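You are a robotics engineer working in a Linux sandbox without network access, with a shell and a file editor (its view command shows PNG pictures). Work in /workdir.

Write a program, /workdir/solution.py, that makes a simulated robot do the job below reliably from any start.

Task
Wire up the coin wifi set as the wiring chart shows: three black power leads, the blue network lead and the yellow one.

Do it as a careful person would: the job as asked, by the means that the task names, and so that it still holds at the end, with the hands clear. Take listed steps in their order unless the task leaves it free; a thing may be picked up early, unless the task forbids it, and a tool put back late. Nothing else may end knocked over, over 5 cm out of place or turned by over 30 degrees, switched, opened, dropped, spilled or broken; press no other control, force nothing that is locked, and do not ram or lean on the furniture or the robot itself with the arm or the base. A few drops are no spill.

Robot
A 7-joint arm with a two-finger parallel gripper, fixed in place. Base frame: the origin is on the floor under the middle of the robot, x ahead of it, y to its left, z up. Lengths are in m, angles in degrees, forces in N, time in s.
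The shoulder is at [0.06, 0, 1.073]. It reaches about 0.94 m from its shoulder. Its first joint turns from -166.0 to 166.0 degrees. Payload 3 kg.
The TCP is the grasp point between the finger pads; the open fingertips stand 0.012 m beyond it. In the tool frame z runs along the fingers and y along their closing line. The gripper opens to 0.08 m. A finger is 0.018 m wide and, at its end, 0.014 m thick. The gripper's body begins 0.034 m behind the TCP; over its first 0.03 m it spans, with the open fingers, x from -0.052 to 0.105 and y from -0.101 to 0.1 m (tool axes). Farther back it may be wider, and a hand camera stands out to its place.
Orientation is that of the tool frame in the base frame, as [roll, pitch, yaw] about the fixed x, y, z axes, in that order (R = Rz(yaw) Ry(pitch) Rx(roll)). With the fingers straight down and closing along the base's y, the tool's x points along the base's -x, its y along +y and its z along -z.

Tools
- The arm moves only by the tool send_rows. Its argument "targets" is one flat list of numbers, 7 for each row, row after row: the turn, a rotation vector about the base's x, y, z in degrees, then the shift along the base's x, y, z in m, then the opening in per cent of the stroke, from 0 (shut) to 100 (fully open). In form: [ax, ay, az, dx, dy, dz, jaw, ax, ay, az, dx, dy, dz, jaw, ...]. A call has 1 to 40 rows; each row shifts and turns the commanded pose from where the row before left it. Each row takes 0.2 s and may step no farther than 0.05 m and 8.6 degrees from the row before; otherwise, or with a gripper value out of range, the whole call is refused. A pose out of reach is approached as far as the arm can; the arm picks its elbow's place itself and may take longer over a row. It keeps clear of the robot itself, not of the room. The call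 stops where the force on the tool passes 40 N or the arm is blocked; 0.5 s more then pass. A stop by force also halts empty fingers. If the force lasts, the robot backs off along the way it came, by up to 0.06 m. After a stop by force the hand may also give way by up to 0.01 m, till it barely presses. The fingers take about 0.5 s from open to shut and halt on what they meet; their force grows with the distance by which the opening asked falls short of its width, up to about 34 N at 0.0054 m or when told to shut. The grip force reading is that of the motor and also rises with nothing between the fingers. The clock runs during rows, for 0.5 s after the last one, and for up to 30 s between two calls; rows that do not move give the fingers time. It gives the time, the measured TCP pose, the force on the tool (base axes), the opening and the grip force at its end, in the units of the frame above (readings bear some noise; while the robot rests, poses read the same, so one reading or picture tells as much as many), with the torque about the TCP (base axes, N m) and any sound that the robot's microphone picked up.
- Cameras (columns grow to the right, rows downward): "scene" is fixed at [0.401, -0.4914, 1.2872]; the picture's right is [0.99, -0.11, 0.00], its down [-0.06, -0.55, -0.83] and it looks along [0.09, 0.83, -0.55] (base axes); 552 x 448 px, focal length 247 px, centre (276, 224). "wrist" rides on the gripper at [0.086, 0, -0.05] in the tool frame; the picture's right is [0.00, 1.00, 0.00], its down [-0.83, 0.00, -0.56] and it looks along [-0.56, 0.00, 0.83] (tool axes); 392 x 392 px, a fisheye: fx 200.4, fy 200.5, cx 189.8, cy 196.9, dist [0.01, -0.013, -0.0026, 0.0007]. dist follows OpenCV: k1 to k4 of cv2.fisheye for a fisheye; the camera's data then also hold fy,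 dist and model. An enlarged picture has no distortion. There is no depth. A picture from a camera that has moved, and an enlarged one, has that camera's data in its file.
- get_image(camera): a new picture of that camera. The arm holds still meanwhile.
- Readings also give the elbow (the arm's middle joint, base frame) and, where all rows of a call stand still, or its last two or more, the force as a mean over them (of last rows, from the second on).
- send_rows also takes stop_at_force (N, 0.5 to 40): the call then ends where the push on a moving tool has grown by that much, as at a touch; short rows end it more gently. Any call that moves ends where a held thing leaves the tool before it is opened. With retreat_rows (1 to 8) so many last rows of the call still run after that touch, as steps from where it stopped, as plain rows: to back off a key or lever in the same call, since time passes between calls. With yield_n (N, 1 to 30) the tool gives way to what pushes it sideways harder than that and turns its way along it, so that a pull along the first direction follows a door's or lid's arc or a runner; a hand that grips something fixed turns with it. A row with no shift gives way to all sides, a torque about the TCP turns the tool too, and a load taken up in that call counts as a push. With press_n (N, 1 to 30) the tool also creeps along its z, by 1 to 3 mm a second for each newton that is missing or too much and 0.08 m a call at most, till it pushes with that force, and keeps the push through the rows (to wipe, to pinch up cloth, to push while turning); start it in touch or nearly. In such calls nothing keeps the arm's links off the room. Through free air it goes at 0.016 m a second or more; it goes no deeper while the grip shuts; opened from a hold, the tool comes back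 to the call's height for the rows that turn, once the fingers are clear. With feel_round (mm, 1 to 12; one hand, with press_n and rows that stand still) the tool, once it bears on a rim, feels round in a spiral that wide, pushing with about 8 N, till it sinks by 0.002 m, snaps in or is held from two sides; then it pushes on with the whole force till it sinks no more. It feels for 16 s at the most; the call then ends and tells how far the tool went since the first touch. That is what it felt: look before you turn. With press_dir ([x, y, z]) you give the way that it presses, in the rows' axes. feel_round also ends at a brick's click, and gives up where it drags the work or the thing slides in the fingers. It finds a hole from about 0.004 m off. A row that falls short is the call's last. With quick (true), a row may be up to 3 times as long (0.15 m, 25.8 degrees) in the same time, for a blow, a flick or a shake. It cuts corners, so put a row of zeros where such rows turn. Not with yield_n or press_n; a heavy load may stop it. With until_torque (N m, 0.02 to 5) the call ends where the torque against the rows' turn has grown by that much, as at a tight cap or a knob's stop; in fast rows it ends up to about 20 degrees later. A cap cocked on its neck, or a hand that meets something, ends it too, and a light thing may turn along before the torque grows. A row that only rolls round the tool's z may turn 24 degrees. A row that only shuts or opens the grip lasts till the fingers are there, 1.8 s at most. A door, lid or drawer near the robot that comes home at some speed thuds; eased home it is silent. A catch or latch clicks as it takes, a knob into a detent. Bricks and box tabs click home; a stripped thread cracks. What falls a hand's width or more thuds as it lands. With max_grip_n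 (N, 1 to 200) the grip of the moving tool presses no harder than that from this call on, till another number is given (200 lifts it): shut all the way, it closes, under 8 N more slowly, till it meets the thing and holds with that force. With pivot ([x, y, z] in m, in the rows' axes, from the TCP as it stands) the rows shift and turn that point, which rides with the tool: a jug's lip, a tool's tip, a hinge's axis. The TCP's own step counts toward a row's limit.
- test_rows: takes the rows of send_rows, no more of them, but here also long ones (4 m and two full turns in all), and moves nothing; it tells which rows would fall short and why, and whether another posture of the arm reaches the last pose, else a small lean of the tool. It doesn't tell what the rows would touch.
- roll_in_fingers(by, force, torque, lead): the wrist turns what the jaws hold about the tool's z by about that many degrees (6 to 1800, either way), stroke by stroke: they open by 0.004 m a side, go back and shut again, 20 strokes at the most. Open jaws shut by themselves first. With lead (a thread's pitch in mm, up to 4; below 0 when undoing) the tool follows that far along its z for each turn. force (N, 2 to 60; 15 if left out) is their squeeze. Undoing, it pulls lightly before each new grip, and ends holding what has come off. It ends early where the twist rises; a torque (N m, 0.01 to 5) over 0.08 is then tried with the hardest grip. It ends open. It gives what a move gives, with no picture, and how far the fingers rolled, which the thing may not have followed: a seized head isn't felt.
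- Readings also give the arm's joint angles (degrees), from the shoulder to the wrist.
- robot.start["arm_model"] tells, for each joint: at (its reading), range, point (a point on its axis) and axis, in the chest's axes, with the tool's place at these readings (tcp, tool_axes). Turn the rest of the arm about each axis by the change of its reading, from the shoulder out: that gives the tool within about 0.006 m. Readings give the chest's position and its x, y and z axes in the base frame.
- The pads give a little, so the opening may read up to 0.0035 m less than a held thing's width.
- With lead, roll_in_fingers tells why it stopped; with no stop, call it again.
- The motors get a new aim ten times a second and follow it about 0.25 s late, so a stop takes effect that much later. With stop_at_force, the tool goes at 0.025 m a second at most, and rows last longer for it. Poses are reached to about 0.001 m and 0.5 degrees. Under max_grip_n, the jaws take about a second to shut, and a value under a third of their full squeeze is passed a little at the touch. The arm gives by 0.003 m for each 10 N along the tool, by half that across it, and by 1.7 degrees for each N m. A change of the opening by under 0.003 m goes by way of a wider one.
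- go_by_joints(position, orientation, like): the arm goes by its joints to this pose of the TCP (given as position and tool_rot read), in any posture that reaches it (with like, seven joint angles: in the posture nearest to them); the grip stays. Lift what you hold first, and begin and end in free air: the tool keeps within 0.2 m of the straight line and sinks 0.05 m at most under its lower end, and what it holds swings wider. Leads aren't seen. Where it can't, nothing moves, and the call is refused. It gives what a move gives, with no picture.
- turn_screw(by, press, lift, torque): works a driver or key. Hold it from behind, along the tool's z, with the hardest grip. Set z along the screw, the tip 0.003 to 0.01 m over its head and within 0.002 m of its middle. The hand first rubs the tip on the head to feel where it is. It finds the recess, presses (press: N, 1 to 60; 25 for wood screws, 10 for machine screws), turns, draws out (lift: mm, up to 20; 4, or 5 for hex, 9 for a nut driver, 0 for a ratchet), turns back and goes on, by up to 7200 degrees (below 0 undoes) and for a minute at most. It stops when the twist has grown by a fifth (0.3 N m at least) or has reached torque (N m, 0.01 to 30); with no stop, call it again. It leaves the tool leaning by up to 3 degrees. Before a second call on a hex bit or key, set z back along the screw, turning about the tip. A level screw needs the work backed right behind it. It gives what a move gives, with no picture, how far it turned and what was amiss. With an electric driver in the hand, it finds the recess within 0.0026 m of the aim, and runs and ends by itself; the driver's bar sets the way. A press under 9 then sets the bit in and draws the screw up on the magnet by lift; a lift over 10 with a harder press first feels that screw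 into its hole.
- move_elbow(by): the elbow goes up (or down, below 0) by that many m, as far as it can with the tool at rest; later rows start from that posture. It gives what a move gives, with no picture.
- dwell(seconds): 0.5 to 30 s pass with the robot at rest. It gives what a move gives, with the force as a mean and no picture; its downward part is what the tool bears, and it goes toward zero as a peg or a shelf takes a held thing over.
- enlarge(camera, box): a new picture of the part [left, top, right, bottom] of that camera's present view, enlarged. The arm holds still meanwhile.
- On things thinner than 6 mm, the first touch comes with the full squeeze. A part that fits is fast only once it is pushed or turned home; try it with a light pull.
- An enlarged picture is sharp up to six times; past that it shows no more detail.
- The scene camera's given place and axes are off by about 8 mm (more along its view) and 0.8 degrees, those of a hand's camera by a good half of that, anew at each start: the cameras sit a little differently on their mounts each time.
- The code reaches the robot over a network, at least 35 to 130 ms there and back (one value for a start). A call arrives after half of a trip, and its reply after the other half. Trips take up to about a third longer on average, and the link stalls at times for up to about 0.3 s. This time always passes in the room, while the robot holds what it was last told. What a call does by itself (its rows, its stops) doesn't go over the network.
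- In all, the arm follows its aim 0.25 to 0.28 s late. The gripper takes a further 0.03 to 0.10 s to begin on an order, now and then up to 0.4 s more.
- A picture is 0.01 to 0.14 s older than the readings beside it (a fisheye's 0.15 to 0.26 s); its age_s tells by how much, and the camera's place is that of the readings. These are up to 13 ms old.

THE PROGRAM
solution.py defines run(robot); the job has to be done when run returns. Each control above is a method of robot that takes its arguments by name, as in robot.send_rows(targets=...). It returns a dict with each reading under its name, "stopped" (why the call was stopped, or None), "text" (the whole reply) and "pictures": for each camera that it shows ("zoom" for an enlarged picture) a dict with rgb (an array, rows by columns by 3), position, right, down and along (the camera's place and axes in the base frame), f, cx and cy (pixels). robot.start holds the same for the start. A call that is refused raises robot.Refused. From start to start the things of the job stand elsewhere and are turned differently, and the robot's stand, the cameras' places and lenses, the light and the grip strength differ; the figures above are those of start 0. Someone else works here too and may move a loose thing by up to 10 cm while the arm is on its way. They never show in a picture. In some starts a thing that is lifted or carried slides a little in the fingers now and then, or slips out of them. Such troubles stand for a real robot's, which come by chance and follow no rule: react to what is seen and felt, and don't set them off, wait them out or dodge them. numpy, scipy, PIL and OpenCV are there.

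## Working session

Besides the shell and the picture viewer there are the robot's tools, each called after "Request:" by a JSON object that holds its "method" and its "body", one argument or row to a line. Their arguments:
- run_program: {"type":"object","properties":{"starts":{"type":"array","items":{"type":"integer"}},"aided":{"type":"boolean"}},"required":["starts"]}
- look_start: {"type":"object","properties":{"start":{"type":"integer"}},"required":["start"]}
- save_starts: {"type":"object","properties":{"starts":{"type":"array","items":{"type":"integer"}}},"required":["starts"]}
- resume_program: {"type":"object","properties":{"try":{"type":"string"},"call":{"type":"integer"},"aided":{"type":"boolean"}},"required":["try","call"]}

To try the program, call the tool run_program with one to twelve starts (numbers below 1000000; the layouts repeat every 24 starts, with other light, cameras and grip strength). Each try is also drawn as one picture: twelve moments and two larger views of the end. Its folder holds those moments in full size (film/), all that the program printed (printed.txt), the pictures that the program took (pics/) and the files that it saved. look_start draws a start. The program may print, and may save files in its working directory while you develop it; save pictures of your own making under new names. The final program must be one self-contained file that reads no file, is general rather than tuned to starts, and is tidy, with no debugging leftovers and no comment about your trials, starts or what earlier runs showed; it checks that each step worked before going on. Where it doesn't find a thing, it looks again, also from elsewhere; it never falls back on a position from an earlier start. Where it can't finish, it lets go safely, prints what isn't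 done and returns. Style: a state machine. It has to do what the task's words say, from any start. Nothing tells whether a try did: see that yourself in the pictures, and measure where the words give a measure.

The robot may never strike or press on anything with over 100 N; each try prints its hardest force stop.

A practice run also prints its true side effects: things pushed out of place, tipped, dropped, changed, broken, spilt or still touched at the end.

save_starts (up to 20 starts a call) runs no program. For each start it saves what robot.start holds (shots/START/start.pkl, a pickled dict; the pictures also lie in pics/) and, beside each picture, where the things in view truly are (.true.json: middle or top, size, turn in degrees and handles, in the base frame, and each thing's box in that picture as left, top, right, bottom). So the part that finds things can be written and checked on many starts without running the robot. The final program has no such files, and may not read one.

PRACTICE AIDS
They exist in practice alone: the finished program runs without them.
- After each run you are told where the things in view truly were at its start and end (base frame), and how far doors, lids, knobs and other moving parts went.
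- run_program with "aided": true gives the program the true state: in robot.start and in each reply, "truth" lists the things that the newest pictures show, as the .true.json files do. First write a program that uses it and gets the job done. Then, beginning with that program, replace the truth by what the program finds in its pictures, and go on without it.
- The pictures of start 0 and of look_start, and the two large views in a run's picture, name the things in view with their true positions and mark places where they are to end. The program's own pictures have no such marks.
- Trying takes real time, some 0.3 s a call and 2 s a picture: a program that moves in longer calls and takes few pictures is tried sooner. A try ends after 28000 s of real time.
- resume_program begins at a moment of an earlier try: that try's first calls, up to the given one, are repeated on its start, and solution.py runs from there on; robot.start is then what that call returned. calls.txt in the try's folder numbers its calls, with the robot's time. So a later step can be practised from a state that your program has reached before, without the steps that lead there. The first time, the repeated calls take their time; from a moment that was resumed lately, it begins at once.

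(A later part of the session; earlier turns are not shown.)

```bash
cd /workdir && cat src/h_job.py | head -420
```

```text
# ---------------------------------------------------------------- the job

# The wiring chart: the two sockets of each lead, by its colour.
CHART = {"black": [("hub 24 V", "aerial 24 V"), ("hub 9 V", "modem 9 V"), ("hub 5 V", "timer 5 V")],
         "blue": [("modem LAN", "timer NET IN")], "yellow": [("timer NET OUT", "aerial LAN")]}
TRIES = 20                  # for each lead
HOME = -0.0135              # a plug's middle when it is fully in
CARRY_Z = 0.06
TIPPING_Z = 0.0205          # the TCP's height when it takes a network plug that lies on its side by its upper edge
AHEAD = np.array([1.0, 0.0, 0.0])
LEANS = [(0, 0), (5, 0), (9, 0), (13, 0), (14, 8), (16, 12), (20, 14)]      # pitch and roll of the hand at ever farther sockets
SEATED_GRIP = np.array([0.004, 0, -0.007])      # from the TCP to the middle of a plug that is gripped in its socket

# Camera place and hand pitch for a look over the whole table.
LOOKOUTS = [((-0.15, 0.12, 0.45), -26), ((-0.21, 0.19, 0.45), -19), ((-0.19, 0.05, 0.45), -21)]

# Camera place, hand angles and devices for the pictures that fix the row and the camera's mount.
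SURVEY = [((-0.20, 0.33, 0.17), (0, 15, 0), ("modem", "hub")), ((-0.15, 0.28, 0.19), (40, -15, 0), ("modem",)),
          ((-0.15, 0.28, 0.17), (-45, 0, 10), ("hub",)), ((-0.17, 0.10, 0.12), (0, 20, -15), ("hub", "timer")),
          ((-0.17, -0.06, 0.22), (30, -15, 0), ("timer",)), ((-0.17, -0.10, 0.15), (-25, 10, 15), ("timer", "aerial"))]


def seated(colour, socket):
    return Plug(colour, socket_place(socket) + HOME * AHEAD, 0, 1.0)


def shut_in(plug, socket):
    """Whether a plug in the socket would hang over this one."""
    return plug.p[0] > -0.1 and abs(plug.p[1] - SOCKETS[socket][1]) < 0.035


class Step:
    """One thing to do with a lead: the state that begins it, the plug, its mate and where the plug is to go."""

    def __init__(self, cost, state, plug, mate, grasp, socket=None):
        self.cost, self.state, self.plug, self.mate, self.grasp, self.socket = cost, state, plug, mate, grasp, socket
        self.fold = fold([plug])            # what the cable swings about
        self.askew = False                  # whether a network plug turned out not to lie flat
        self.stroke = None                  # the way and the widening of the fingers when they brush
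        self.line = None                    # the course of a lead that is pinched
        self.landing = None                 # where the mate is to lie if the lead is hoisted
        self.shunned = np.zeros((0, 2))     # places that the plug has to keep away from


class Job:
    """A state machine: each state is a method that returns the next one, or None at the end."""

    def __init__(self, robot):
        self.arm, self.pairing = Arm(robot), Pairing()
        self.plugged, self.loose = {}, []           # plugs by their socket, and those on the table
        self.doubtful, self.felt = [], set()        # sockets to be checked by touch, and those that were
        self.failures, self.pinches = [], []        # plugs that could not be taken, and spots that were pinched
        self.brushed, self.unplugged = [], []       # plugs that were brushed free, and sockets that were emptied again
        self.tipping = 1                            # the side to which the next plug is tipped over
        self.tries, self.idle_looks = {wire: 0 for wires in CHART.values() for wire in wires}, 0
        self.sheet = self.step = self.held = None

    # ------------------------------------------------ helpers

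    def room(self):
        return Room(self.plugged.values())

    def plugs(self):
        return [*self.plugged.values(), *self.loose]

    def pairs(self, colour):
        """The two plugs of each lead of a colour; None stands for one that isn't seen."""
        if colour == "black":
            return self.pairing.pairs()
        return [([plug for plug in self.plugs() if plug.colour == colour] + [None, None])[:2]]

    def mate(self, plug):
        return next((a if b is plug else b for a, b in self.pairs(plug.colour) if plug in (a, b)), None)

    def empty(self, wire):
        return [socket for socket in wire if socket not in self.plugged]

    def pose_at(self, socket, held=SEATED_GRIP):
        """The hand's place and angles with a plug in the socket: upright, or leaning towards the shoulder to reach it."""
        p = socket_place(socket) + HOME * AHEAD
        side = np.sign(p[1] - self.arm.frame.local(SHOULDER)[1]) * (SOCKETS[socket][0] == "power")
        for pitch, roll in LEANS:
            angles = np.array([0, pitch, side * roll], float)
            if self.arm.reaches(p - SEATED_GRIP, angles):
                break
        return p - turn(AHEAD, angles[2]) @ held, angles

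    def pitch_at(self, socket):
        return self.pose_at(socket)[1][1]

    def plan_grasp(self, plug, pitch=0.0):
        grasp = plan_grasp(self.sheet, relief(self.sheet, plug, self.plugs()), self.room(), self.arm, plug, pitch)
        if grasp:
            grasp.cost += REMEDY_COST * sum(old.offset(plug) < 0.01 for old in self.failures)
        return grasp

    def plan_pinch(self, plug, mate):
        """A step that moves a plug by its cable, pinched as near to the plug as the fingers have room; or None."""
        line, heights = course(self.sheet, plug, mate, self.plugs()), relief(self.sheet, plug, self.plugs())
        colour, room, best = (plug or mate).colour, self.room(), None
        for k in range(int((PLUG_LENGTH + 0.018) / STRIDE), min(len(line) - 4, int(0.75 * CABLE_LENGTH[colour] / STRIDE))):
            cost = 15 * (k * STRIDE - PLUG_LENGTH) + 3 * sum(np.linalg.norm(line[k] - old) < 0.02 for old in self.pinches)
            if not best or PINCH_COST[KIND[colour]] + cost < best.grasp.cost:
                grasp = pinch_at(self.sheet, heights, room, self.arm, colour, line[k], bearing(line[k - 3] - line[k + 3]))
                if grasp:
                    grasp.cost += cost
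                    best = Step(0.9, self.pinch, plug or Plug(colour, np.r_[line[8], PLUG_Z], 0), mate, grasp)
                    best.line = line
        return best

    def plan_brush(self, plug, mate):
        """A step that wipes other cables away from a network plug; or None."""
        if plug and plug.kind == "net":
            plan = plan_brush(self.sheet, relief(self.sheet, plug, self.plugs()), self.room(), self.arm, plug)
            if plan:
                step = Step(0.8, self.brush, plug, mate, plan[0])
                step.stroke = plan[1:]
                step.grasp.cost += 2.5 * sum(old.offset(plug) < 0.03 for old in self.brushed)
                return step
        return None

    def plan_landing(self, step, plug, pivot, radius, margin=0.06, reach=0.72):
        """Where a plug is best laid down in this step, out of the way of the leads that come before its own."""
        shunned = [step.shunned]
        for colour in itertools.takewhile(plug.colour.__ne__, CHART):
            for a, b in filter(self.empty, CHART[colour]):
                shunned += [np.linspace(stub(a), stub(b), 20) - [out, 0] for out in (0.02, 0.06, 0.1)]
        tethers = [(self.arm.frame.local(SHOULDER), reach)]
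        if step.mate in self.plugged.values():
            tethers.append((step.mate.p, CABLE_LENGTH[plug.colour] - 0.02))
        others = [p for p in self.loose if p is not step.plug and (p is not step.mate or plug is step.plug)]
        heights = relief(self.sheet, step.plug, self.plugs())
        return plan_landing(self.sheet, heights, plug, pivot, radius, margin, tethers, others, np.vstack(shunned))

    def plan_hoist(self, step):
        """The step, made to lift the whole lead by its plug and lay it out afresh."""
        length, wires = CABLE_LENGTH[step.plug.colour], CHART[step.plug.colour]
        other = next(b if a == step.socket else a for a, b in wires if step.socket in (a, b))
        near = Plug(step.plug.colour, np.r_[stub(other), PLUG_Z], 0)
        pivot, margin = stub(step.socket) - [0.06, 0], 0.12 if near.kind == "power" else 0.08
        step.landing = self.plan_landing(step, near, pivot, 0.82 * length, margin, min(1.15 - length, 0.72))
        step.cost = 0.1 * (step.grasp.cost - step.landing.score)
        return step

    def plan_unplug(self, plug, mate):
        socket = next(name for name, inside in self.plugged.items() if inside is plug)
        grasp = Grasp(7 + 3 * self.unplugged.count(socket), *self.pose_at(socket), 2 * HALF_WIDTH[plug.kind] + 0.01)
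        return Step(0, self.unplug, plug, mate, grasp, socket)

    def travel(self, p, angles, height=0.085, arch=0.0, step=0.035, **options):
        arm = self.arm
        angles = np.r_[arm.wrist_yaw(p, angles[0]), angles[1:]]
        for _ in range(2):
            stops = self.room().route((arm.p, arm.angles), (p, angles), arm.opening, height, arch)
            free = arm.send(arm.rows(stops, step), **options)
            if np.linalg.norm(arm.p - p) < 0.01 or arm.p[2] < 0.15 or not free:
                break
            arm.relax()
        return free and np.linalg.norm(arm.p - p) < 0.01

    def carry_to(self, p, yaw, **options):
        """Take what is held there in an arch, so that its cable swings over the other leads."""
        angles, arch = (yaw, self.step.grasp.angles[1], 0), 0.2 * CABLE_LENGTH[self.step.plug.colour]
        return self.travel(p, angles, CARRY_Z, arch, 0.02, **options)

    def point_camera(self, place, angles):
        self.travel(np.array(place) - hand_axes(*angles) @ CAMERA, angles)
        if self.arm.p[2] > 0.3:
            self.arm.relax()
        return self.arm.look()

    def close_up(self, grasp):
        """A sheet of the table round a grasp, seen from just above it."""
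        arm, room, angles = self.arm, self.room(), np.array([grasp.angles[0], 0, 0])
        arm.opening = grasp.opening
        for ahead in (0.045, 0.02, 0.0):
            p = np.r_[(grasp.p + ahead * heading(angles[0]))[:2], 0.085]
            if room.lowest(p, angles, arm.opening) < 0.07:
                break
        self.travel(p, angles)
        view = arm.zoom(arm.look(), np.r_[grasp.p[:2], PLUG_Z] + block(-0.05, 0.05, 0.05, 0) @ turn(UP, angles[0]).T)
        return Sheet([view], arm.frame, grasp.p[:2] - 0.07, grasp.p[:2] + 0.07, 0.0004)

    def come_down(self, grasp):
        """Lower the open fingers into a grasp; False if something is in the way."""
        arm, above = self.arm, grasp.p + 0.014 * UP
        arm.opening, angles = grasp.opening, np.r_[arm.wrist_yaw(above, grasp.angles[0]), grasp.angles[1:]]
        if not (self.travel(above + 0.012 * UP, angles, height=0.07) and arm.settle(above, angles)):
            return False
        if abs(arm.angles - angles).max() > 3:
            return False
        if arm.move(grasp.p, angles, step=0.0012, stop_at_force=3) and np.linalg.norm(grasp.p - arm.p) > 0.0006:
            arm.move(grasp.p, angles, stop_at_force=3)
        reached = arm.p[2] < grasp.top
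        if reached and (arm.stopped or arm.force[2] > 2):
            arm.move(arm.p + 0.0007 * UP)
        return reached

    def shut_on_plug(self):
        """Shut lightly, and squeeze only if the plug alone is between the fingers."""
        arm, step = self.arm, self.step
        arm.grip(0, 8)
        widest = 0.0132 if step.plug.kind == "power" else 0.0162 if step.grasp.cost > 1 else 0.019
        if 0.009 < arm.gap < widest:
            arm.grip(0)
        step.askew = step.plug.kind == "net" and not 0.0126 < arm.gap < 0.0158
        return 0.009 < arm.gap < widest

    def shed(self):
        """Tip the held plug's tail down, so that a cable that lies across it slides off."""
        arm, sign = self.arm, -1 if self.step.grasp.backwards else 1
        p = np.r_[min(arm.p[0], -0.1), arm.p[1], 0.12]
        for pitch in (55, 40, 25):
            angles = (arm.angles[0], sign * pitch, 0)
            if arm.reaches(p, angles) and self.room().lowest(p, angles, arm.gap) < p[2] - 0.01:
                self.travel(p, angles, CARRY_Z, step=0.015)
                return arm.rest(1.0)

    def holding(self):
        return self.arm.gap > 0.007

    def let_go(self, opening):
        """Open so far, rise clear of the devices and open fully, so that nothing rides along."""
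        arm = self.arm
        arm.grip(opening)
        arm.move(np.r_[arm.p[:2], max(arm.p[2], 0.075)], step=0.012)
        arm.grip(STROKE)

    # ------------------------------------------------ finding things

    def find_devices(self):
        arm = self.arm
        views = [View(picture) for picture in arm.reply["pictures"].values()]
        arm.move(np.r_[arm.p[:2], 1.1])
        for way in (45, 0, -45, 90, -90, None):
            row, misfit = find_row(views)
            if misfit < 0.7:
                arm.move(row.world([-0.2, 0.1, 0.35]), (row.yaw, 0, 0))
                row, misfit = find_row([arm.look()])
                if misfit < 0.45:
                    arm.work_in(row)
                    return self.survey
            if way is not None:
                arm.move(0.4 * heading(way) + 1.15 * UP, (way, 15, 0))
                views = [arm.look()]
        print("The coin wifi set was not found.")
        return self.finish

    def survey(self):
        arm, sightings = self.arm, []
        for nearer in (0.0, 0.02, -0.02):
            for place, angles, devices in SURVEY:
                wide = self.point_camera(place + nearer * UP, angles)
                for device in devices:
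                    expected = {name: socket_place(name) for name in SOCKETS if name.startswith(device)}
                    view = arm.zoom(wide, np.vstack([p + block(0, 0, 0.025, 0.02) for p in expected.values()]))
                    sightings += [(view, *found) for found in find_sockets(view, arm.frame, expected, 0.025).items()]
            if len(sightings) >= 10:
                row, arm.mount, miss = adjust(sightings, arm.frame)
                arm.work_in(row)
                if len({name.split()[0] for (_, name, _), m in zip(sightings, miss) if m < 0.6}) >= 3 and np.median(miss) < 0.5:
                    return self.scan
        print("The sockets were not found.")
        return self.finish

    def scan(self):
        """Look over the whole table, from another place each time that a look has led to nothing."""
        arm, (place, pitch) = self.arm, LOOKOUTS[self.idle_looks % len(LOOKOUTS)]
        wide = self.point_camera(place, (0, pitch, 0))
        tiles = [arm.zoom(wide, [x, y, 0] + block(-0.11, 0.11, 0.116, 0))
                 for y in place[1] + 0.216 * np.arange(-2, 3) for x in (-0.225, -0.08)]
        self.sheet = Sheet(tiles, arm.frame, (TABLE_EDGE - 0.01, place[1] - 0.54), (0.005, place[1] + 0.54), 0.0006)
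        pops, arm.heard = arm.heard.count("pop"), ""
        if pops:
            self.felt.clear()
        bare = [socket for socket, plug in self.plugged.items()
                if socket not in self.felt and fit_plug(self.sheet, plug, 0.006, 6).score < 0.05]
        self.doubtful = list(self.plugged) if pops > len(bare) else bare
        return self.check_socket if self.doubtful else self.sort_out

    def sort_out(self):
        """Find the loose plugs, and which of the black ones belong together."""
        self.loose = []
        for colour, wires in CHART.items():
            taken = [plug for plug in self.plugged.values() if plug.colour == colour]
            if len(taken) < 2 * len(wires):
                self.loose += find_plugs(self.sheet, colour, 2 * len(wires) - len(taken), taken)
        if any(map(self.empty, CHART["black"])):
            self.pairing.update(self.sheet, self.plugs())
        return self.choose

    # ------------------------------------------------ deciding

    def choose(self):
        """Go on with the first colour that is open; only if a second look brings no way to do so, turn to a later one."""
        colours = [c for c, wires in CHART.items() if any(self.empty(w) and self.tries[w] < TRIES for w in wires)]
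        for colour in colours if self.idle_looks else colours[:1]:
            steps = [(step, wire) for pair, wire in self.share_out(colour) for step in self.steps(pair, wire)]
            if steps:
                self.step, wire = min(steps, key=lambda option: option[0].cost)
                self.tries[wire], self.idle_looks = self.tries[wire] + 1, 0
                return self.step.state
        self.idle_looks += 1
        return self.scan if colours and self.idle_looks < len(LOOKOUTS) else self.finish

    def share_out(self, colour):
        """Give each lead of a colour the two sockets that it reaches with the least dragging."""
        def misfit(pair, wire):
            inside = {socket for socket, plug in self.plugged.items() if plug in pair}
            ends = [plug for plug in pair if plug in self.loose]
            if inside or not ends:
                return 10 * len(inside - set(wire))
            near, far = sorted(Leg(ends, socket).pull for socket in wire)
            return 3 * near + far

        pairs = self.pairs(colour)
        return zip(pairs, min(itertools.permutations(CHART[colour]), key=lambda wires: sum(map(misfit, pairs, wires))))

    def steps(self, pair, wire):
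        """The ways to bring one lead on: to plug in one of its ends, or else to bring one into the open."""
        if self.tries[wire] >= TRIES:
            return []
        ends = [(plug, mate) for plug, mate in (pair, pair[::-1]) if plug in self.loose or mate and not plug and self.idle_looks]
        unplugs = [self.plan_unplug(plug, mate) for plug, mate in (pair, pair[::-1]) if plug in self.plugged.values()]
        for step in unplugs:
            if step.socket not in wire:
                step.cost, step.socket = -1, None
                return [step]
        if not (ends and self.empty(wire)):
            return []
        grasps = {plug: self.plan_grasp(plug) for plug, _ in ends if plug}
        limit = max(REMEDY_COST, min((grasp.cost for grasp in grasps.values() if grasp), default=np.inf))
        if limit > REMEDY_COST:
            remedies = [plan(*end) for plan in (self.plan_brush, self.plan_pinch) for end in ends] + unplugs
            remedies = [step for step in remedies if step and step.grasp.cost < limit]
            if remedies:
                step = min(remedies, key=lambda step: step.grasp.cost)
                return [self.plan_hoist(step) if step.socket else step]
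        steps = []
        for (plug, mate), socket in itertools.product(ends, self.empty(wire)):
            if grasps.get(plug) and grasps[plug].cost <= limit and (mate or self.idle_looks):
                pitch = self.pitch_at(socket)
                grasp = self.plan_grasp(plug, pitch) if pitch else None
                if not grasp or grasp.cost > limit + 1:
                    grasp = grasps[plug]
                cost = 0.15 * grasp.cost + 0.7 * (grasp.angles[1] < pitch) + self.harm(plug, mate, socket)
                step = Step(cost, self.make_way, plug, mate, grasp, socket)
                stuck = not mate or mate in grasps and mate.p[0] > -0.1 and (
                    not grasps[mate] or grasps[mate].cost > 8 or shut_in(mate, socket))
                steps.append(self.plan_hoist(step) if stuck else step)
        return steps

    def harm(self, plug, mate, socket):
        """How much plugging this in would cover or drag the plugs that are still loose."""
        leg = Leg([p for p in (plug, mate) if p in self.loose], socket)
        cost = sum(leg.covers(p) * (1.5 if p.colour == plug.colour else 0.4) for p in self.loose if p is not plug)
        cost += sum(0.5 * leg.covers(p, 0.27) for p in self.loose if p.colour == plug.colour and p not in (plug, mate))
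        if mate in self.loose:
            cost += 0.5 + 15 * leg.pull + 0.5 * (leg.swing(plug) > leg.swing(mate)) - 5 * (plug.p[0] - mate.p[0])
            cost -= 5 * (leg.fold[0] < TABLE_EDGE - 0.04)       # a lead that hangs over the edge may slide off
        return cost

    def make_way(self):
        """First lay a plug of another lead aside, if the next step would leave that lead with no end to take it by."""
        step = self.step
        for colour in CHART:
            for pair in self.pairs(colour):
                ends = sorted((plug for plug in pair if plug in self.loose), key=lambda plug: plug.p[0])
                if step.plug in pair or not any(shut_in(plug, step.socket) for plug in ends):
                    continue
                grasps = {plug: grasp for plug in ends for grasp in [self.plan_grasp(plug)] if grasp and grasp.cost < 8}
                if grasps and all(shut_in(plug, step.socket) for plug in grasps):
                    plug = min(grasps, key=lambda plug: grasps[plug].cost)
                    self.step = Step(0, None, plug, self.mate(plug), grasps[plug])
                    self.step.shunned = Leg([step.plug], step.socket).line
                    return self.approach
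        return self.approach

    # ------------------------------------------------ bringing a plug into the open

    def brush(self):
        """Come down astride the plug, and wipe whatever lies round it away with the fingertips."""
        arm, step, (way, widen) = self.arm, self.step, self.step.stroke
        self.brushed.append(step.plug)
        self.failures = [old for old in self.failures if old.offset(step.plug) > 0.01]
        if self.come_down(step.grasp):
            arm.press(-UP, 2.5, 4)
            arm.send(np.tile(np.r_[0, 0, 0, way / 12], (12, 1)), widen, press_n=2.5, press_dir=[0, 0, -1])
        self.let_go(arm.opening)
        return self.scan

    def pinch(self):
        """Look at the cable from close by, and pinch it lightly."""
        arm, step = self.arm, self.step
        self.pinches.append(step.grasp.p[:2])
        sheet, flip = self.close_up(step.grasp), 180 * step.grasp.backwards
        xy, yaw = fit_cable(sheet, step.plug.colour, step.grasp.p[:2], step.grasp.angles[0] - flip)
        grasp = pinch_at(sheet, relief(sheet, None, []), self.room(), arm, step.plug.colour, xy, yaw)
        if not grasp:
            return self.choose
        step.grasp = grasp
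        if self.come_down(grasp):
            arm.grip(0.002)
            if 0.0024 < arm.gap < 0.005:
                return self.shift
        self.let_go(0.016)
        return self.scan

    def shift(self):
        """Draw the plug out backwards and up, and lay it on a free place."""
        arm, step, line = self.arm, self.step, self.step.line
        k = np.linalg.norm(line - arm.p[:2], axis=1).argmin()
        ahead, pivot, yaw = k * STRIDE - PLUG_LENGTH / 2, line[:k + 60][-1], arm.angles[0] - 180 * step.grasp.backwards
        laid = self.plan_landing(step, step.plug, pivot, ahead + np.linalg.norm(line[k] - pivot))
        height, angles = 0.04 + 0.9 * min(ahead, 0.3), (laid.yaw + 180 * step.grasp.backwards, 0, 0)
        end = laid.p - ahead * heading(laid.yaw) + 0.011 * UP
        top = np.r_[(laid.p - min(ahead, 0.05) * heading(laid.yaw))[:2], height]
        back = arm.p - 0.035 * heading(yaw) + 0.035 * UP
```

```bash
cd /workdir && sed -n 420,610p src/h_job.py
```

```text
        back = arm.p - 0.035 * heading(yaw) + 0.035 * UP
        back[0] = min(back[0], max(arm.p[0], -0.11))
        done = (arm.move(back, step=0.005, stop_at_force=5) and self.travel(top, angles, height, step=0.01, stop_at_force=5)
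                and self.room().free([(arm.p, arm.angles), (end, arm.angles)], arm.opening)
                and arm.move(end, step=0.01, stop_at_force=4))
        if not done:
            arm.move(np.r_[arm.p[:2], max(0.02, self.room().lowest(arm.p, arm.angles, 0.02))], step=0.01, stop_at_force=4)
        self.pairing.moved(step.plug, laid if done else None)
        self.let_go(0.016)
        return self.scan

    # ------------------------------------------------ moving a plug by its body

    def approach(self):
        """Look at the plug again from close by, and plan its grasp from that."""
        step, plug = self.step, self.step.plug
        sheet = self.close_up(step.grasp)
        seen = fit_plug(sheet, plug, 0.011, 12)
        if seen.score < 0.3 or seen.offset(plug) > 0.013:
            self.failures.append(plug)
            return self.scan
        others = [Plug(p.colour, p.p + seen.p - plug.p, p.yaw) for p in self.plugs() if p is not plug]
        grasp = plan_grasp(sheet, relief(sheet, seen, [seen, *others]), self.room(), self.arm, seen, step.grasp.angles[1])
        if not grasp or grasp.cost > max(step.grasp.cost + 3, REMEDY_COST):
            self.failures.append(plug)
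            return self.choose
        plug.p, plug.yaw, step.grasp = seen.p, seen.yaw, grasp
        return self.take

    def take(self):
        arm, step, plug = self.arm, self.step, self.step.plug
        self.pairing.moved(plug, plug)
        if not (self.come_down(step.grasp) and self.shut_on_plug()):
            self.failures.append(plug)
        else:
            if step.askew and arm.gap < 0.0126:
                arm.grip(0.02)
                arm.move(np.r_[arm.p[:2], TIPPING_Z], step=0.003)
                arm.grip(0)
            self.held = np.array([(plug.p - arm.p) @ heading(plug.yaw), 0, (plug.p[2] - arm.p[2]) / heading(arm.angles[2])[0]])
            arm.move(np.r_[arm.p[:2], 0.035], step=0.006)
            if lies_across(self.sheet, relief(self.sheet, plug, self.plugs()), plug, -0.09, -0.012):
                self.shed()
            if not self.holding():
                self.failures.append(plug)
            elif step.askew:
                return self.stretch
            elif step.grasp.backwards or not step.socket or step.grasp.angles[1] < self.pitch_at(step.socket):
                return self.lay_down
            else:
                return self.hoist if step.landing else self.carry
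        self.let_go(step.grasp.opening)
        return self.scan

    def unplug(self):
        """Draw a plug out of its socket, since that is the wrong one or since its mate can't be reached."""
        arm, step, self.held = self.arm, self.step, SEATED_GRIP
        socket = self.plan_unplug(step.plug, step.mate).socket
        self.unplugged.append(socket)
        if not (self.come_down(step.grasp) and self.shut_on_plug()):
            self.let_go(step.grasp.opening)
            return self.scan
        del self.plugged[socket]
        arm.move(np.r_[-0.05, arm.p[1:]], step=0.002)
        arm.heard = arm.heard.replace("pop", "", 1)
        return self.hoist if step.landing else self.lay_down

    def hoist(self):
        """Lift the plug until its whole lead hangs free, and trail that out so that the mate lies flat on a free place."""
        arm, step, length = self.arm, self.step, CABLE_LENGTH[self.step.plug.colour]
        landing, height = step.landing or self.plan_hoist(step).landing, length + 0.06
        foot, end = np.array([-0.17, np.clip(arm.p[1], -0.2, 0.3), 0.14]), landing.p - 0.8 * length * heading(landing.yaw)
        end = np.array([min(end[0], -0.12), end[1], 0.55 * height])
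        yaw = wrap(landing.yaw + 180)
        if not (self.carry_to(foot, yaw) and arm.move(np.r_[foot[:2], height], stop_at_force=5) and self.holding()):
            arm.move(foot, step=0.02)
            return self.lay_down
        arm.move(np.r_[(landing.p + 0.06 * heading(yaw))[:2], height], step=0.012)
        arm.rest(3.0)
        arm.move(end, step=0.012)
        self.pairing.moved(step.mate, landing)
        step.fold = (landing.p + end)[:2] / 2
        return self.carry if self.holding() else self.lay_down

    def carry(self):
        arm, (before, angles) = self.arm, self.pose_at(self.step.socket, self.held + 0.02 * AHEAD)
        if self.carry_to(np.r_[-0.075, before[1], CARRY_Z], 0):
            if arm.move(before, angles, step=0.008) and arm.settle(before, angles) and self.holding():
                return self.insert
        return self.lay_down

    def insert(self):
        """Push the plug in, feeling for the hole if need be, until it snaps home."""
        arm, snaps = self.arm, self.arm.heard.count("snap")
        arm.move(arm.p + 0.027 * AHEAD, step=0.0015, stop_at_force=16)
        for spiral in (4, 7):
            if arm.heard.count("snap") == snaps and self.holding():
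                arm.press(AHEAD, 18, 10, feel_round=spiral)
        return self.try_hold if arm.heard.count("snap") > snaps else self.withdraw

    def try_hold(self):
        """A plug that is home stands a light pull."""
        arm, step, x = self.arm, self.step, self.arm.p[0]
        arm.press(-AHEAD, 3, 5)
        if arm.p[0] < x - 0.005 or not self.holding():
            return self.withdraw
        arm.move(arm.p + 0.008 * AHEAD, step=0.001, stop_at_force=14)
        self.plugged[step.socket] = seated(step.plug.colour, step.socket)
        self.pairing.moved(step.plug, self.plugged[step.socket])
        self.let_go(2 * HALF_WIDTH[step.plug.kind] + 0.008)
        return self.check_socket if self.doubtful else self.scan

    def withdraw(self):
        self.arm.move(np.r_[-0.05, self.arm.p[1:]], step=0.005)
        return self.stretch if self.step.plug.kind == "net" else self.lay_down

    def stretch(self):
        """Pull the lead taut against its plugged end, to take out bends that keep the plug from lying flat."""
        arm, step, length = self.arm, self.step, CABLE_LENGTH[self.step.plug.colour]
        if self.holding() and step.mate in self.plugged.values():
            step.fold = step.mate.rear()[:2] - [0.005, 0]
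            yaw = self.plan_landing(step, step.plug, step.fold, length).yaw
            near, taut, beyond = (np.r_[step.fold, 0.045] + (length + more) * heading(yaw) for more in (-0.05, -0.005, 0.04))
            if self.carry_to(near, yaw + 180 * step.grasp.backwards, stop_at_force=4) and arm.move(taut, step=0.004, stop_at_force=3):
                arm.move(beyond, step=0.001, stop_at_force=3)
                arm.move(arm.p - 0.02 * heading(yaw), step=0.005)
        return self.lay_down

    def lay_down(self):
        """Put the plug on a free place, from where it can be taken afresh."""
        arm, step, plug, flip = self.arm, self.step, self.step.plug, 180 * self.step.grasp.backwards
        if self.holding():
            plug.p = np.r_[arm.p[:2], PLUG_Z]
            laid = self.plan_landing(step, plug, step.fold, np.linalg.norm(plug.p[:2] - step.fold))
            self.carry_to(laid.p + 0.03 * UP, laid.yaw + flip)
        if self.holding() and step.askew:
            return self.tip_over
        if self.holding():
            arm.move(np.r_[arm.p[:2], PLUG_Z + 0.001 - self.held[2]], step=0.002, stop_at_force=3)
        self.pairing.moved(plug, Plug(plug.colour, np.r_[arm.p[:2], PLUG_Z], arm.angles[0] + flip) if self.holding() else None)
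        self.let_go(0.024)
        return self.scan

    def tip_over(self):
        """Stand the plug on an edge with the hand rolled, and push it over onto its broad side."""
        arm, self.tipping = self.arm, -self.tipping
        side = min((self.tipping, -self.tipping), key=lambda side: self.room().lowest(arm.p, (arm.angles[0], 0, -25 * side), 0.02) > 0.03)
        angles = (arm.angles[0], 0, -25 * side)
        arm.move(arm.p, angles, spin=4)
        arm.move(np.r_[arm.p[:2], TIPPING_Z], angles, step=0.0012, stop_at_force=2.5)
        arm.grip(arm.gap + 0.005)
        arm.move(arm.p + 0.025 * heading(angles[0] + 90 * side) + 0.001 * UP, step=0.002, stop_at_force=5)
        self.let_go(arm.opening)
        return self.scan

    def check_socket(self):
        """Feel for a plug that may have been pulled out, and push it home if it is there."""
        arm, plug, self.held = self.arm, self.plugged[self.doubtful.pop()], SEATED_GRIP
        step = self.step = self.plan_unplug(plug, self.mate(plug))
        self.felt.add(step.socket)
        del self.plugged[step.socket]
        reached = self.come_down(step.grasp)
        if reached and self.shut_on_plug():
            arm.move(arm.p + 0.01 * AHEAD, step=0.001, stop_at_force=14)
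            return self.try_hold
        if not reached or self.holding():
            self.plugged[step.socket] = plug
        else:
            self.pairing.moved(plug, None)
        self.let_go(step.grasp.opening)
        return self.check_socket if self.doubtful else self.scan

    def finish(self):
        for colour, wires in CHART.items():
            for a, b in filter(self.empty, wires):
                print(f"Not done: the {colour} lead from {a} to {b}.")


def run(robot):
    state = Job(robot).find_devices
    while state:
        state = state()
```

```bash
cd /workdir && cat src/g_plan.py src/d_sockets.py
```

```text
# ---------------------------------------------------------------- room for the hand

# What stands on the table, as x0, x1, y0, y1 and height in the row frame.
FIXTURES = np.array([
    [0.0, 0.10, 0.355, 0.485, 0.0555], [0.065, 0.10, 0.355, 0.485, 0.18],        # modem and its rods
    [0.0, 0.09, 0.145, 0.305, 0.0555],                                           # hub
    [0.0, 0.17, -0.095, 0.095, 0.0555], [0.06, 0.17, -0.095, 0.095, 0.28],       # timer and its tower
    [0.0, 0.10, -0.265, -0.145, 0.0555], [0.04, 0.09, -0.235, -0.175, 0.28],     # aerial and its mast
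    [0.11, 0.50, -0.50, 0.80, 0.30],                                             # chart
])


def box_skin(x0, x1, y0, y1, z0, z1, step=0.012):
    ticks = [np.linspace(a, b, 2 + int((b - a) / step)) for a, b in ((x0, x1), (y0, y1), (z0, z1))]
    points = np.stack(np.meshgrid(*ticks), -1).reshape(-1, 3)
    return points[((points == points.min(0)) | (points == points.max(0))).any(1)]


HAND = np.vstack([box_skin(-0.022, 0.022, -0.101, 0.101, -0.05, -0.034),
                  box_skin(-0.033, 0.033, -0.101, 0.101, -0.10, -0.05, 0.02),
                  box_skin(-0.052, -0.03, -0.04, 0.04, -0.11, -0.052, 0.02),
                  box_skin(0.03, 0.108, -0.03, 0.03, -0.11, -0.041, 0.02),
                  box_skin(-0.05, 0.05, -0.05, 0.05, -0.30, -0.10, 0.03)])
TIP_Z = 0.0122      # the fingertips in the tool frame


def fingertips(inner, outer):
    """Points on the ends of both fingers, from inner to outer away from the hand's middle."""
    x, y = np.meshgrid(np.linspace(-0.009, 0.009, 10), np.linspace(inner, outer, 2 + int((outer - inner) / 0.0015)))
    return np.vstack([np.c_[x.ravel(), side * y.ravel(), np.full(x.size, TIP_Z)] for side in (-1, 1)])


class Room:
    """How low the hand may go over the devices and the plugs in them."""

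    def __init__(self, plugged):
        plugs = [[-0.040, 0, plug.p[1] - 0.007, plug.p[1] + 0.007, SOCKET_Z + 0.007] for plug in plugged]
        self.plugged = list(plugged)
        self.boxes = np.vstack([FIXTURES, *plugs]) + [-0.003, 0.003, -0.003, 0.003, 0.001]

    def lowest(self, xy, angles, opening):
        """The least height of the TCP at xy."""
        y = opening / 2 + np.array([[0, 0.007, 0.014], [0, 0.012, 0.024]])
        fingers = [[x, side * b, z] for x in (-0.0095, 0, 0.0095) for side in (-1, 1)
                   for z, row in zip((TIP_Z, -0.012), y) for b in row]
        points = np.vstack([HAND, fingers]) @ hand_axes(*angles).T + [xy[0], xy[1], 0]
        floor = -points[:len(HAND), 2].min() + 0.015
        x, y, z = points[points[:, 0] > -0.045].T[..., None]
        x0, x1, y0, y1, top = self.boxes.T
        return np.max((top - z) * ((x > x0) & (x < x1) & (y > y0) & (y < y1)), initial=floor)

    def free(self, stops, opening):
        """Whether the straight ways between the stops keep clear."""
        for (p, a), (q, b) in zip(stops, stops[1:]):
            n = int(max(np.linalg.norm((q - p)[:2]) / 0.008, abs(b - a).max() / 4))
            for t in np.linspace(0, 1, n + 2)[1:-1] if n else ():
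                at = p + t * (q - p)
                if at[2] < self.lowest(at, a + t * (b - a), opening) + 0.006:
                    return False
        return True

    def route(self, start, goal, opening, height, arch):
        """Stops from start to goal: straight if that is clear, else by way of the open table."""
        (p, a), (q, b) = ((np.array(place, float), np.array(angles, float)) for place, angles in (start, goal))
        for x, z in itertools.product((1.0, -0.09, -0.14), (height, 0.11, 0.2)):
            over_p, over_q = (np.r_[s[:2], max(s[2], z)] for s in (p, q))
            out_p, out_q = (np.r_[min(s[0], x), s[1:]] for s in (over_p, over_q))
            rise = min(0.35 * np.linalg.norm(out_q - out_p), arch) * UP
            bow = [(out_p + t * (out_q - out_p) + rise, a + t * (b - a)) for t in (0.25, 0.75) if arch]
            stops = [(p, a), (over_p, a), (out_p, a), *bow, (out_q, b), (over_q, b), (q, b)]
            if self.free(stops, opening):
                break
        return [s for before, s in zip(stops, stops[1:]) if not all(map(np.allclose, before, s))] or [(q, b)]


# ---------------------------------------------------------------- choosing a grasp

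DEEPEST = {"power": 0.0118, "net": 0.0140}      # how far past the TCP a plug's middle may lie and still hold
WEDGE_COST = {"power": 8.0, "net": 1.5}         # for a cable between a finger and the plug
REMEDY_COST = 4.2                               # a grasp more doubtful than this is worse than clearing the way first
PINCH_COST = {"power": REMEDY_COST, "net": 9.5}     # a network plug that dangles may land on its side
GRIP_BACK = 0.002                               # the TCP goes this far behind the plug's middle


def relief(sheet, target, plugs):
    """Heights of what lies on the table round the target."""
    def paint(layer, xy, value):
        k = np.round((xy - sheet.lo) / sheet.res).astype(np.int32)
        cv2.fillConvexPoly(layer, cv2.convexHull(k[:, ::-1].copy()), value)

    known, tall, disc = np.zeros(sheet.shape, np.uint8), np.zeros(sheet.shape, np.float32), sheet.disc
    for plug in plugs:
        for part in plug.parts():
            paint(known, sheet.flat(part), 1)
            if plug is not target and plug.p[2] < 0.015:
                paint(tall, part[:, :2], float(part[:, 2].max()))
    rest = (sheet.thing > 0.6) & (cv2.dilate(known, disc(0.003)) == 0)
    cables = cv2.morphologyEx(rest.view(np.uint8), cv2.MORPH_OPEN, disc(0.002))
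    blots = ndimage.label(cables & (cv2.dilate(sheet.ink["blue"], disc(0.001)) < 0.4))[0]
    cables &= np.isin(blots, np.r_[0, blots[sheet.by_blue < 0.5]])
    heaps = cv2.morphologyEx(cables, cv2.MORPH_OPEN, disc(0.011))
    return cv2.dilate(np.maximum(tall, 0.0042 * cables + 0.007 * heaps).astype(np.float32), disc(0.002))


def highest(sheet, heights, xy, points):
    """The least height of the TCP at xy that keeps these points of the fingers off the things below."""
    return float((sheet.at(heights, (xy[:2] + points[:, :2])[None])[0].clip(0.0012) + 0.0002 - points[:, 2]).max())


def occupied(sheet, heights, xy, points):
    return sheet.at(heights, (xy[:2] + points[:, :2])[None]).max() > 0.003


def lies_across(sheet, heights, plug, start, end):
    """Whether a cable comes up from both sides to this stretch of the plug's axis."""
    u, v = np.meshgrid(np.arange(start, end, 0.001), HALF_WIDTH[plug.kind] + np.array([0.002, 0.0035]))
    sides = (plug.p[:2] + np.dstack([u, side * v]) @ turn(UP, plug.yaw)[:2, :2].T for side in (-1, 1))
    return all(sheet.at(heights, side).max() > 0.003 for side in sides)


class Grasp:
    """A pose at which the fingers shut; the cost tells how doubtful that is, and top how high up they would still hold."""

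    def __init__(self, cost, p, angles, opening, backwards=False, top=0.0):
        self.cost, self.p, self.angles, self.opening = cost, p, np.array(angles, float), opening
        self.backwards, self.top = backwards, max(top, p[2] + 0.0018)


def plan_grasp(sheet, heights, room, arm, plug, pitch):
    """The safest grasp of a plug with the hand leaning back so far, or None."""
    half, best = HALF_WIDTH[plug.kind], None
    rolls = (0, 4, -4, 8, -8, 12, -12) + ((17, -17) if plug.kind == "net" else ())
    covered = lies_across(sheet, heights, plug, -0.012, 0.024)
    for flip, roll, play, shift in itertools.product((0,) if pitch else (0, 180), rolls, (0.004, 0.0025), (0, 0.003, -0.004)):
        cost = 8 * covered + flip / 45 + abs(roll) / 6 + 0.7 * (play < 0.003) + 60 * abs(shift)
        cost += arm.strain(plug.p, plug.yaw + flip)
        if best and cost >= best.cost:
            continue
        angles, opening = (plug.yaw + flip, pitch, roll), 2 * (half + play)
        R = hand_axes(*angles)
        p = plug.p + (shift - GRIP_BACK) * heading(plug.yaw) - 0.010 * R[:, 2]
        tips, top = fingertips(opening / 2, opening / 2 + 0.0135) @ R.T, plug.p[2] - DEEPEST[plug.kind] * R[2, 2]
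        z = highest(sheet, heights, p, tips)
        if z <= top:
            z = max(z, room.lowest(p, angles, opening))
        if z <= top and arm.reaches(np.r_[p[:2], z], angles):
            cost += 400 * (z - 0.0135) + 1.0 * occupied(sheet, heights, p, tips)
            cost += WEDGE_COST[plug.kind] * occupied(sheet, heights, p, fingertips(half + 0.002, opening / 2) @ R.T)
            if not best or cost < best.cost:
                best = Grasp(cost, np.r_[p[:2], z], angles, opening, flip > 0, top - 0.0005)
    return best


def pinch_at(sheet, heights, room, arm, colour, xy, yaw):
    """A grasp of the cable at xy, where it runs along yaw towards its plug; None if the fingers have no room."""
    along = xy + np.linspace(-0.009, 0.009, 7)[:, None] * heading(yaw)[:2]
    if sheet.at(sheet.ink[colour], along[None]).min() < 0.5 or xy[0] < TABLE_EDGE + 0.012:
        return None
    if any(np.linalg.norm(xy - plug.rear()[:2] + [0.02, 0]) < 0.03 for plug in room.plugged):
        return None
    if occupied(sheet, heights, xy, fingertips(0.006, 0.022) @ hand_axes(yaw).T):
        return None
    flips = [flip for flip in (0, 180) if room.lowest(xy, (yaw + flip, 0, 0), 0.014) < TIP_Z]
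    if not flips or not arm.reaches(np.r_[xy, TIP_Z], (yaw, 0, 0)):
        return None
    flip = min(flips, key=lambda flip: abs(wrap(yaw + flip - arm.wrist_middle(xy))))
    return Grasp(PINCH_COST[KIND[colour]], np.r_[xy, TIP_Z + 0.0006], (yaw + flip, 0, 0), 0.014, backwards=flip > 0)


def plan_brush(sheet, heights, room, arm, plug):
    """Where the fingers come down astride a plug to wipe cables off it, the way that they go and how much they open."""
    way = 0.07 * heading(plug.yaw) * lies_across(sheet, heights, plug, -0.012, 0.024)
    p = np.r_[(plug.p - 0.4 * way)[:2], TIP_Z + 0.001]
    for widen, flip in itertools.product((0.045, 0.025), (0, 180)):
        angles = (plug.yaw + flip, 0, 0)
        if all(room.lowest(p + t * way, angles, 0.022 + t * widen) < p[2] and arm.reaches(p + t * way, angles) for t in (0, 0.5, 1)):
            return Grasp(REMEDY_COST, p, angles, 0.022, top=0.03), way, widen
    return None


def fit_cable(sheet, colour, xy, yaw):
    """The nearest place and yaw at which a cable runs through about xy."""
    along = np.linspace(-0.012, 0.012, 13)[:, None, None] * [1, 0] + np.linspace(-0.002, 0.002, 5)[:, None] * [0, 1]
    guesses = [(xy + side * heading(yaw + 90)[:2], yaw + swing)
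               for side in np.arange(-0.01, 0.0101, 0.0005) for swing in range(-21, 22, 3)]
    fit = np.array([sheet.at(sheet.ink[colour], p + along @ turn(UP, a)[:2, :2].T).mean() for p, a in guesses])
    best = np.average([np.r_[p, a] for p, a in guesses], axis=0, weights=np.maximum(fit - fit.max() + 0.03, 0))
    return best[:2], best[2]


# ---------------------------------------------------------------- where leads come to lie

class Leg:
    """Half of a lead, which lies folded in the middle, as it will run from a socket; the pull is how far the fold moves."""

    def __init__(self, ends, socket):
        self.fold, self.stub = fold(ends), stub(socket)
        self.pull = max(np.linalg.norm(self.fold - self.stub) - CABLE_LENGTH[ends[0].colour] / 2 + 0.045, 0)
        self.line = np.vstack([np.linspace(self.stub + [0.06, 0], self.stub, 8),
                               np.linspace(self.stub, self.fold + self.pull * unit(self.stub - self.fold), 30)])

    def covers(self, plug, cable=0.0):
        """From 0 to 1: how surely the leg comes to lie on a plug, or on that much of its cable."""
        return ramp(cKDTree(self.line).query(plug.axis(cable, 0)[:, :2])[0].min(), 0.045, 0.015)

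    def swing(self, plug):
        return abs(wrap(bearing(plug.p[:2] - self.fold) - bearing(self.stub - self.fold)))


def stub(socket):
    """Where the cable from a socket comes down to the table."""
    return np.array([-0.08, SOCKETS[socket][1]])


def fold(ends):
    """About where a lead doubles back, going by its loose plugs."""
    return np.mean([(plug.rear() - (CABLE_LENGTH[plug.colour] / 2 - 0.017) * heading(plug.yaw))[:2] for plug in ends], axis=0)


def plan_landing(sheet, heights, plug, pivot, radius, margin, tethers, others, shunned):
    """The plug as it would lie on a free place nearby, its cable swung about the pivot and kept off the other plugs.

    The margin is kept from the table's edge, and each tether is a point and how far from it the plug may lie.
    The score is the lower, the more awkward the place.
    """
    x, y = np.meshgrid(np.arange(-0.27, -0.105, 0.01), np.arange(-0.31, 0.58, 0.01))
    spots = np.c_[x.ravel(), y.ravel()]

    def distance(p):
        return np.linalg.norm(spots - p[:2], axis=1)

    body = spots + np.linspace(-0.025, 0.025, 5)[:, None, None] * unit(spots - pivot)
    space = cv2.distanceTransform(((heights < 0.001) & (sheet.seen > 0)).view(np.uint8), cv2.DIST_L2, 3) * sheet.res
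    cost = 100 * np.maximum(0.035 - sheet.at(space, body).min(0), 0)
    cost += 50 * np.maximum(np.maximum(spots[:, 0] + 0.13, TABLE_EDGE + margin - spots[:, 0]), 0)
    cost += 3 * distance(plug.p) + 100 * np.maximum(0.04 - distance(plug.p), 0) + 12 * abs(distance(pivot) - radius)
    cost += 3 * (1 - unit(spots - pivot) @ unit(plug.p[:2] - pivot)) * (1 if plug.kind == "net" else 0.4)
    for point, length in tethers:
        cost += 100 * np.maximum(distance(point) - length, 0)
    for other in others:
        cost += 1.5 * ramp(np.linalg.norm(np.linspace(pivot, spots, 20) - other.p[:2], axis=2).min(0), 0.035, 0.015)
    if len(shunned):
        cost += 2 * ramp(cKDTree(shunned).query(spots)[0], 0.06, 0.02)
    spot = spots[cost.argmin()]
    return Plug(plug.colour, np.r_[spot, PLUG_Z], bearing(spot - pivot), -cost.min())


# ---------------------------------------------------------------- sockets

# The set, left to right: each socket's kind and its place along the row.
SOCKETS = {
    "modem 9 V": ("power", 0.450), "modem LAN": ("net", 0.390),
    "hub 5 V": ("power", 0.275), "hub 24 V": ("power", 0.225), "hub 9 V": ("power", 0.175),
    "timer 5 V": ("power", 0.060), "timer NET IN": ("net", 0.0), "timer NET OUT": ("net", -0.060),
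    "aerial LAN": ("net", -0.177), "aerial 24 V": ("power", -0.233),
}
SOCKET_Z = 0.025
HOLE = {"power": (0.0033, 0.0033), "net": (0.0066, 0.0046)}      # half width and half height


def hole_outline(kind):
    """Points on a hole's edge with their outward normals, side by side in four equal groups."""
    a, b = HOLE[kind]
    if kind == "power":
        t = np.radians(np.arange(32) * 11.25 - 39.375)
        normals = np.c_[np.cos(t), np.sin(t)]
        return normals * a, normals
    normals = np.repeat([[1.0, 0], [0, 1], [-1, 0], [0, -1]], 8, axis=0)
    along = np.tile(np.linspace(-0.75, 0.75, 8), 4)[:, None] * normals[:, ::-1]
    return (normals + along) * [a, b], normals


def face_picture(view, row, centre, half, res):
    """Log brightness of the face plane round centre (row frame): columns run along y, rows along z."""
    ny, nz = int(half[0] / res), int(half[1] / res)
    y, z = np.meshgrid(np.arange(-ny, ny + 1) * res, np.arange(-nz, nz + 1) * res)
    light = view.rgb[..., :2].astype(np.float32) @ np.float32([0.7, 0.3])
    return view.sample(row.world(centre + np.stack([0 * y, y, z], -1)), light), np.array([ny, nz])


def hole_response(face, kind, res):
    """How well a dark hole with a lighter rim fits at each pixel, judged by its weakest side."""
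    g = cv2.GaussianBlur(np.log(face + 12), (0, 0), 0.0003 / res)
    gy, gz = (cv2.Sobel(g, cv2.CV_32F, *d, scale=0.000125 / res) for d in ((1, 0), (0, 1)))
    points, normals = hole_outline(kind)
    sides, r = [], int(0.008 / res)
    for side in np.arange(32).reshape(4, 8):
        slope = normals[side].mean(0)
        kernel = np.zeros((2 * r + 1, 2 * r + 1), np.float32)
        np.add.at(kernel, tuple(np.round(points[side] / res + r).astype(int).T[::-1]), 1 / 8)
        edge = cv2.filter2D(float(slope[0]) * gy + float(slope[1]) * gz, -1, kernel)
        sides.append(cv2.dilate(edge, np.ones((3, 3))))
    return 0.75 * np.min(sides, axis=0) + 0.25 * np.mean(sides, axis=0)


def centre_hole(view, row, centre, kind):
    """The hole's middle on the face plane from its edge, to a fraction of a pixel; None if no edge fits."""
    res = 0.0001
    face, mid = face_picture(view, row, centre, (0.010, 0.008), res)
    face = cv2.GaussianBlur(face, (0, 0), 1.5)
    points, normals = hole_outline(kind)
    t = np.arange(-14, 15) * res
    at = (points[:, None] + normals[:, None] * t[:, None]) / res + mid
    slope = np.gradient(ndimage.map_coordinates(face, [at[..., 1], at[..., 0]], order=1), axis=1)
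    weight = np.maximum(slope - 0.6 * slope.max(1, keepdims=True), 0) + 1e-9
    edge = (weight * t).sum(1) / weight.sum(1)
    A = np.c_[normals, normals ** 2]
    fit = least_squares(lambda q: (A @ q - edge) / 0.00015, np.zeros(4), loss="cauchy", x_scale=0.001)
    if np.mean(abs(fit.fun) < 2) < 0.75:
        return None
    return centre + np.r_[0, fit.x[:2]]


def find_sockets(view, row, expected, reach):
    """Pixels of the sockets of one device, each within reach of its expected place (row frame)."""
    res, maps = 0.0004, {}
    for name, centre in expected.items():
        face, mid = face_picture(view, row, centre, (reach + 0.012, reach + 0.010), res)
        maps[name] = hole_response(face, SOCKETS[name][0], res)
    total = sum(np.sqrt(cv2.dilate(m, np.ones((11, 11))).clip(0, 0.6)) for m in maps.values())
    y, z = np.meshgrid(np.arange(total.shape[1]) - mid[0], np.arange(total.shape[0]) - mid[1])
    total[np.maximum(abs(y), abs(z)) > reach / res] = 0
    best = np.unravel_index(cv2.GaussianBlur(total, (0, 0), 2).argmax(), total.shape)
    found = {}
    for name, m in maps.items():
        m = np.where(np.hypot(y - y[best], z - z[best]) < 0.005 / res, cv2.GaussianBlur(m, (0, 0), 1), 0)
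        k = np.unravel_index(m.argmax(), m.shape)
        centre = expected[name] + np.array([0, y[k], z[k]]) * res
        for _ in range(2):
            if centre is not None:
                centre = centre_hole(view, row, centre, SOCKETS[name][0])
        if m[k] > 0.06 and centre is not None:
            found[name] = view.pixel(row.world(centre))
    return found


def socket_place(name):
    return np.array([0.0, SOCKETS[name][1], SOCKET_Z])


def adjust(sightings, row):
    """Row frame and camera mount that best explain the sockets' pixels; also the misses in mm."""
    def misses(q):
        frame, out = Frame(row.o + q[6:9], row.yaw + np.degrees(q[9])), []
        for view, name, uv in sightings:
            p = frame.world(socket_place(name))
            out.append((view.remount(q).pixel(p) - uv) / view.f * np.linalg.norm(p - view.p) * 1000)
        return frame, np.ravel(out)

    def residuals(q):
        frame, miss = misses(q)
        return np.r_[miss / 0.2, q[:3] / 0.005, q[3:6] / 0.01, (frame.o[2] - TABLE_Z) / 0.005]

    q = least_squares(residuals, np.zeros(10), loss="soft_l1", x_scale=0.001).x
    frame, miss = misses(q)
    return frame, q[:6], np.linalg.norm(miss.reshape(-1, 2), axis=1)
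```

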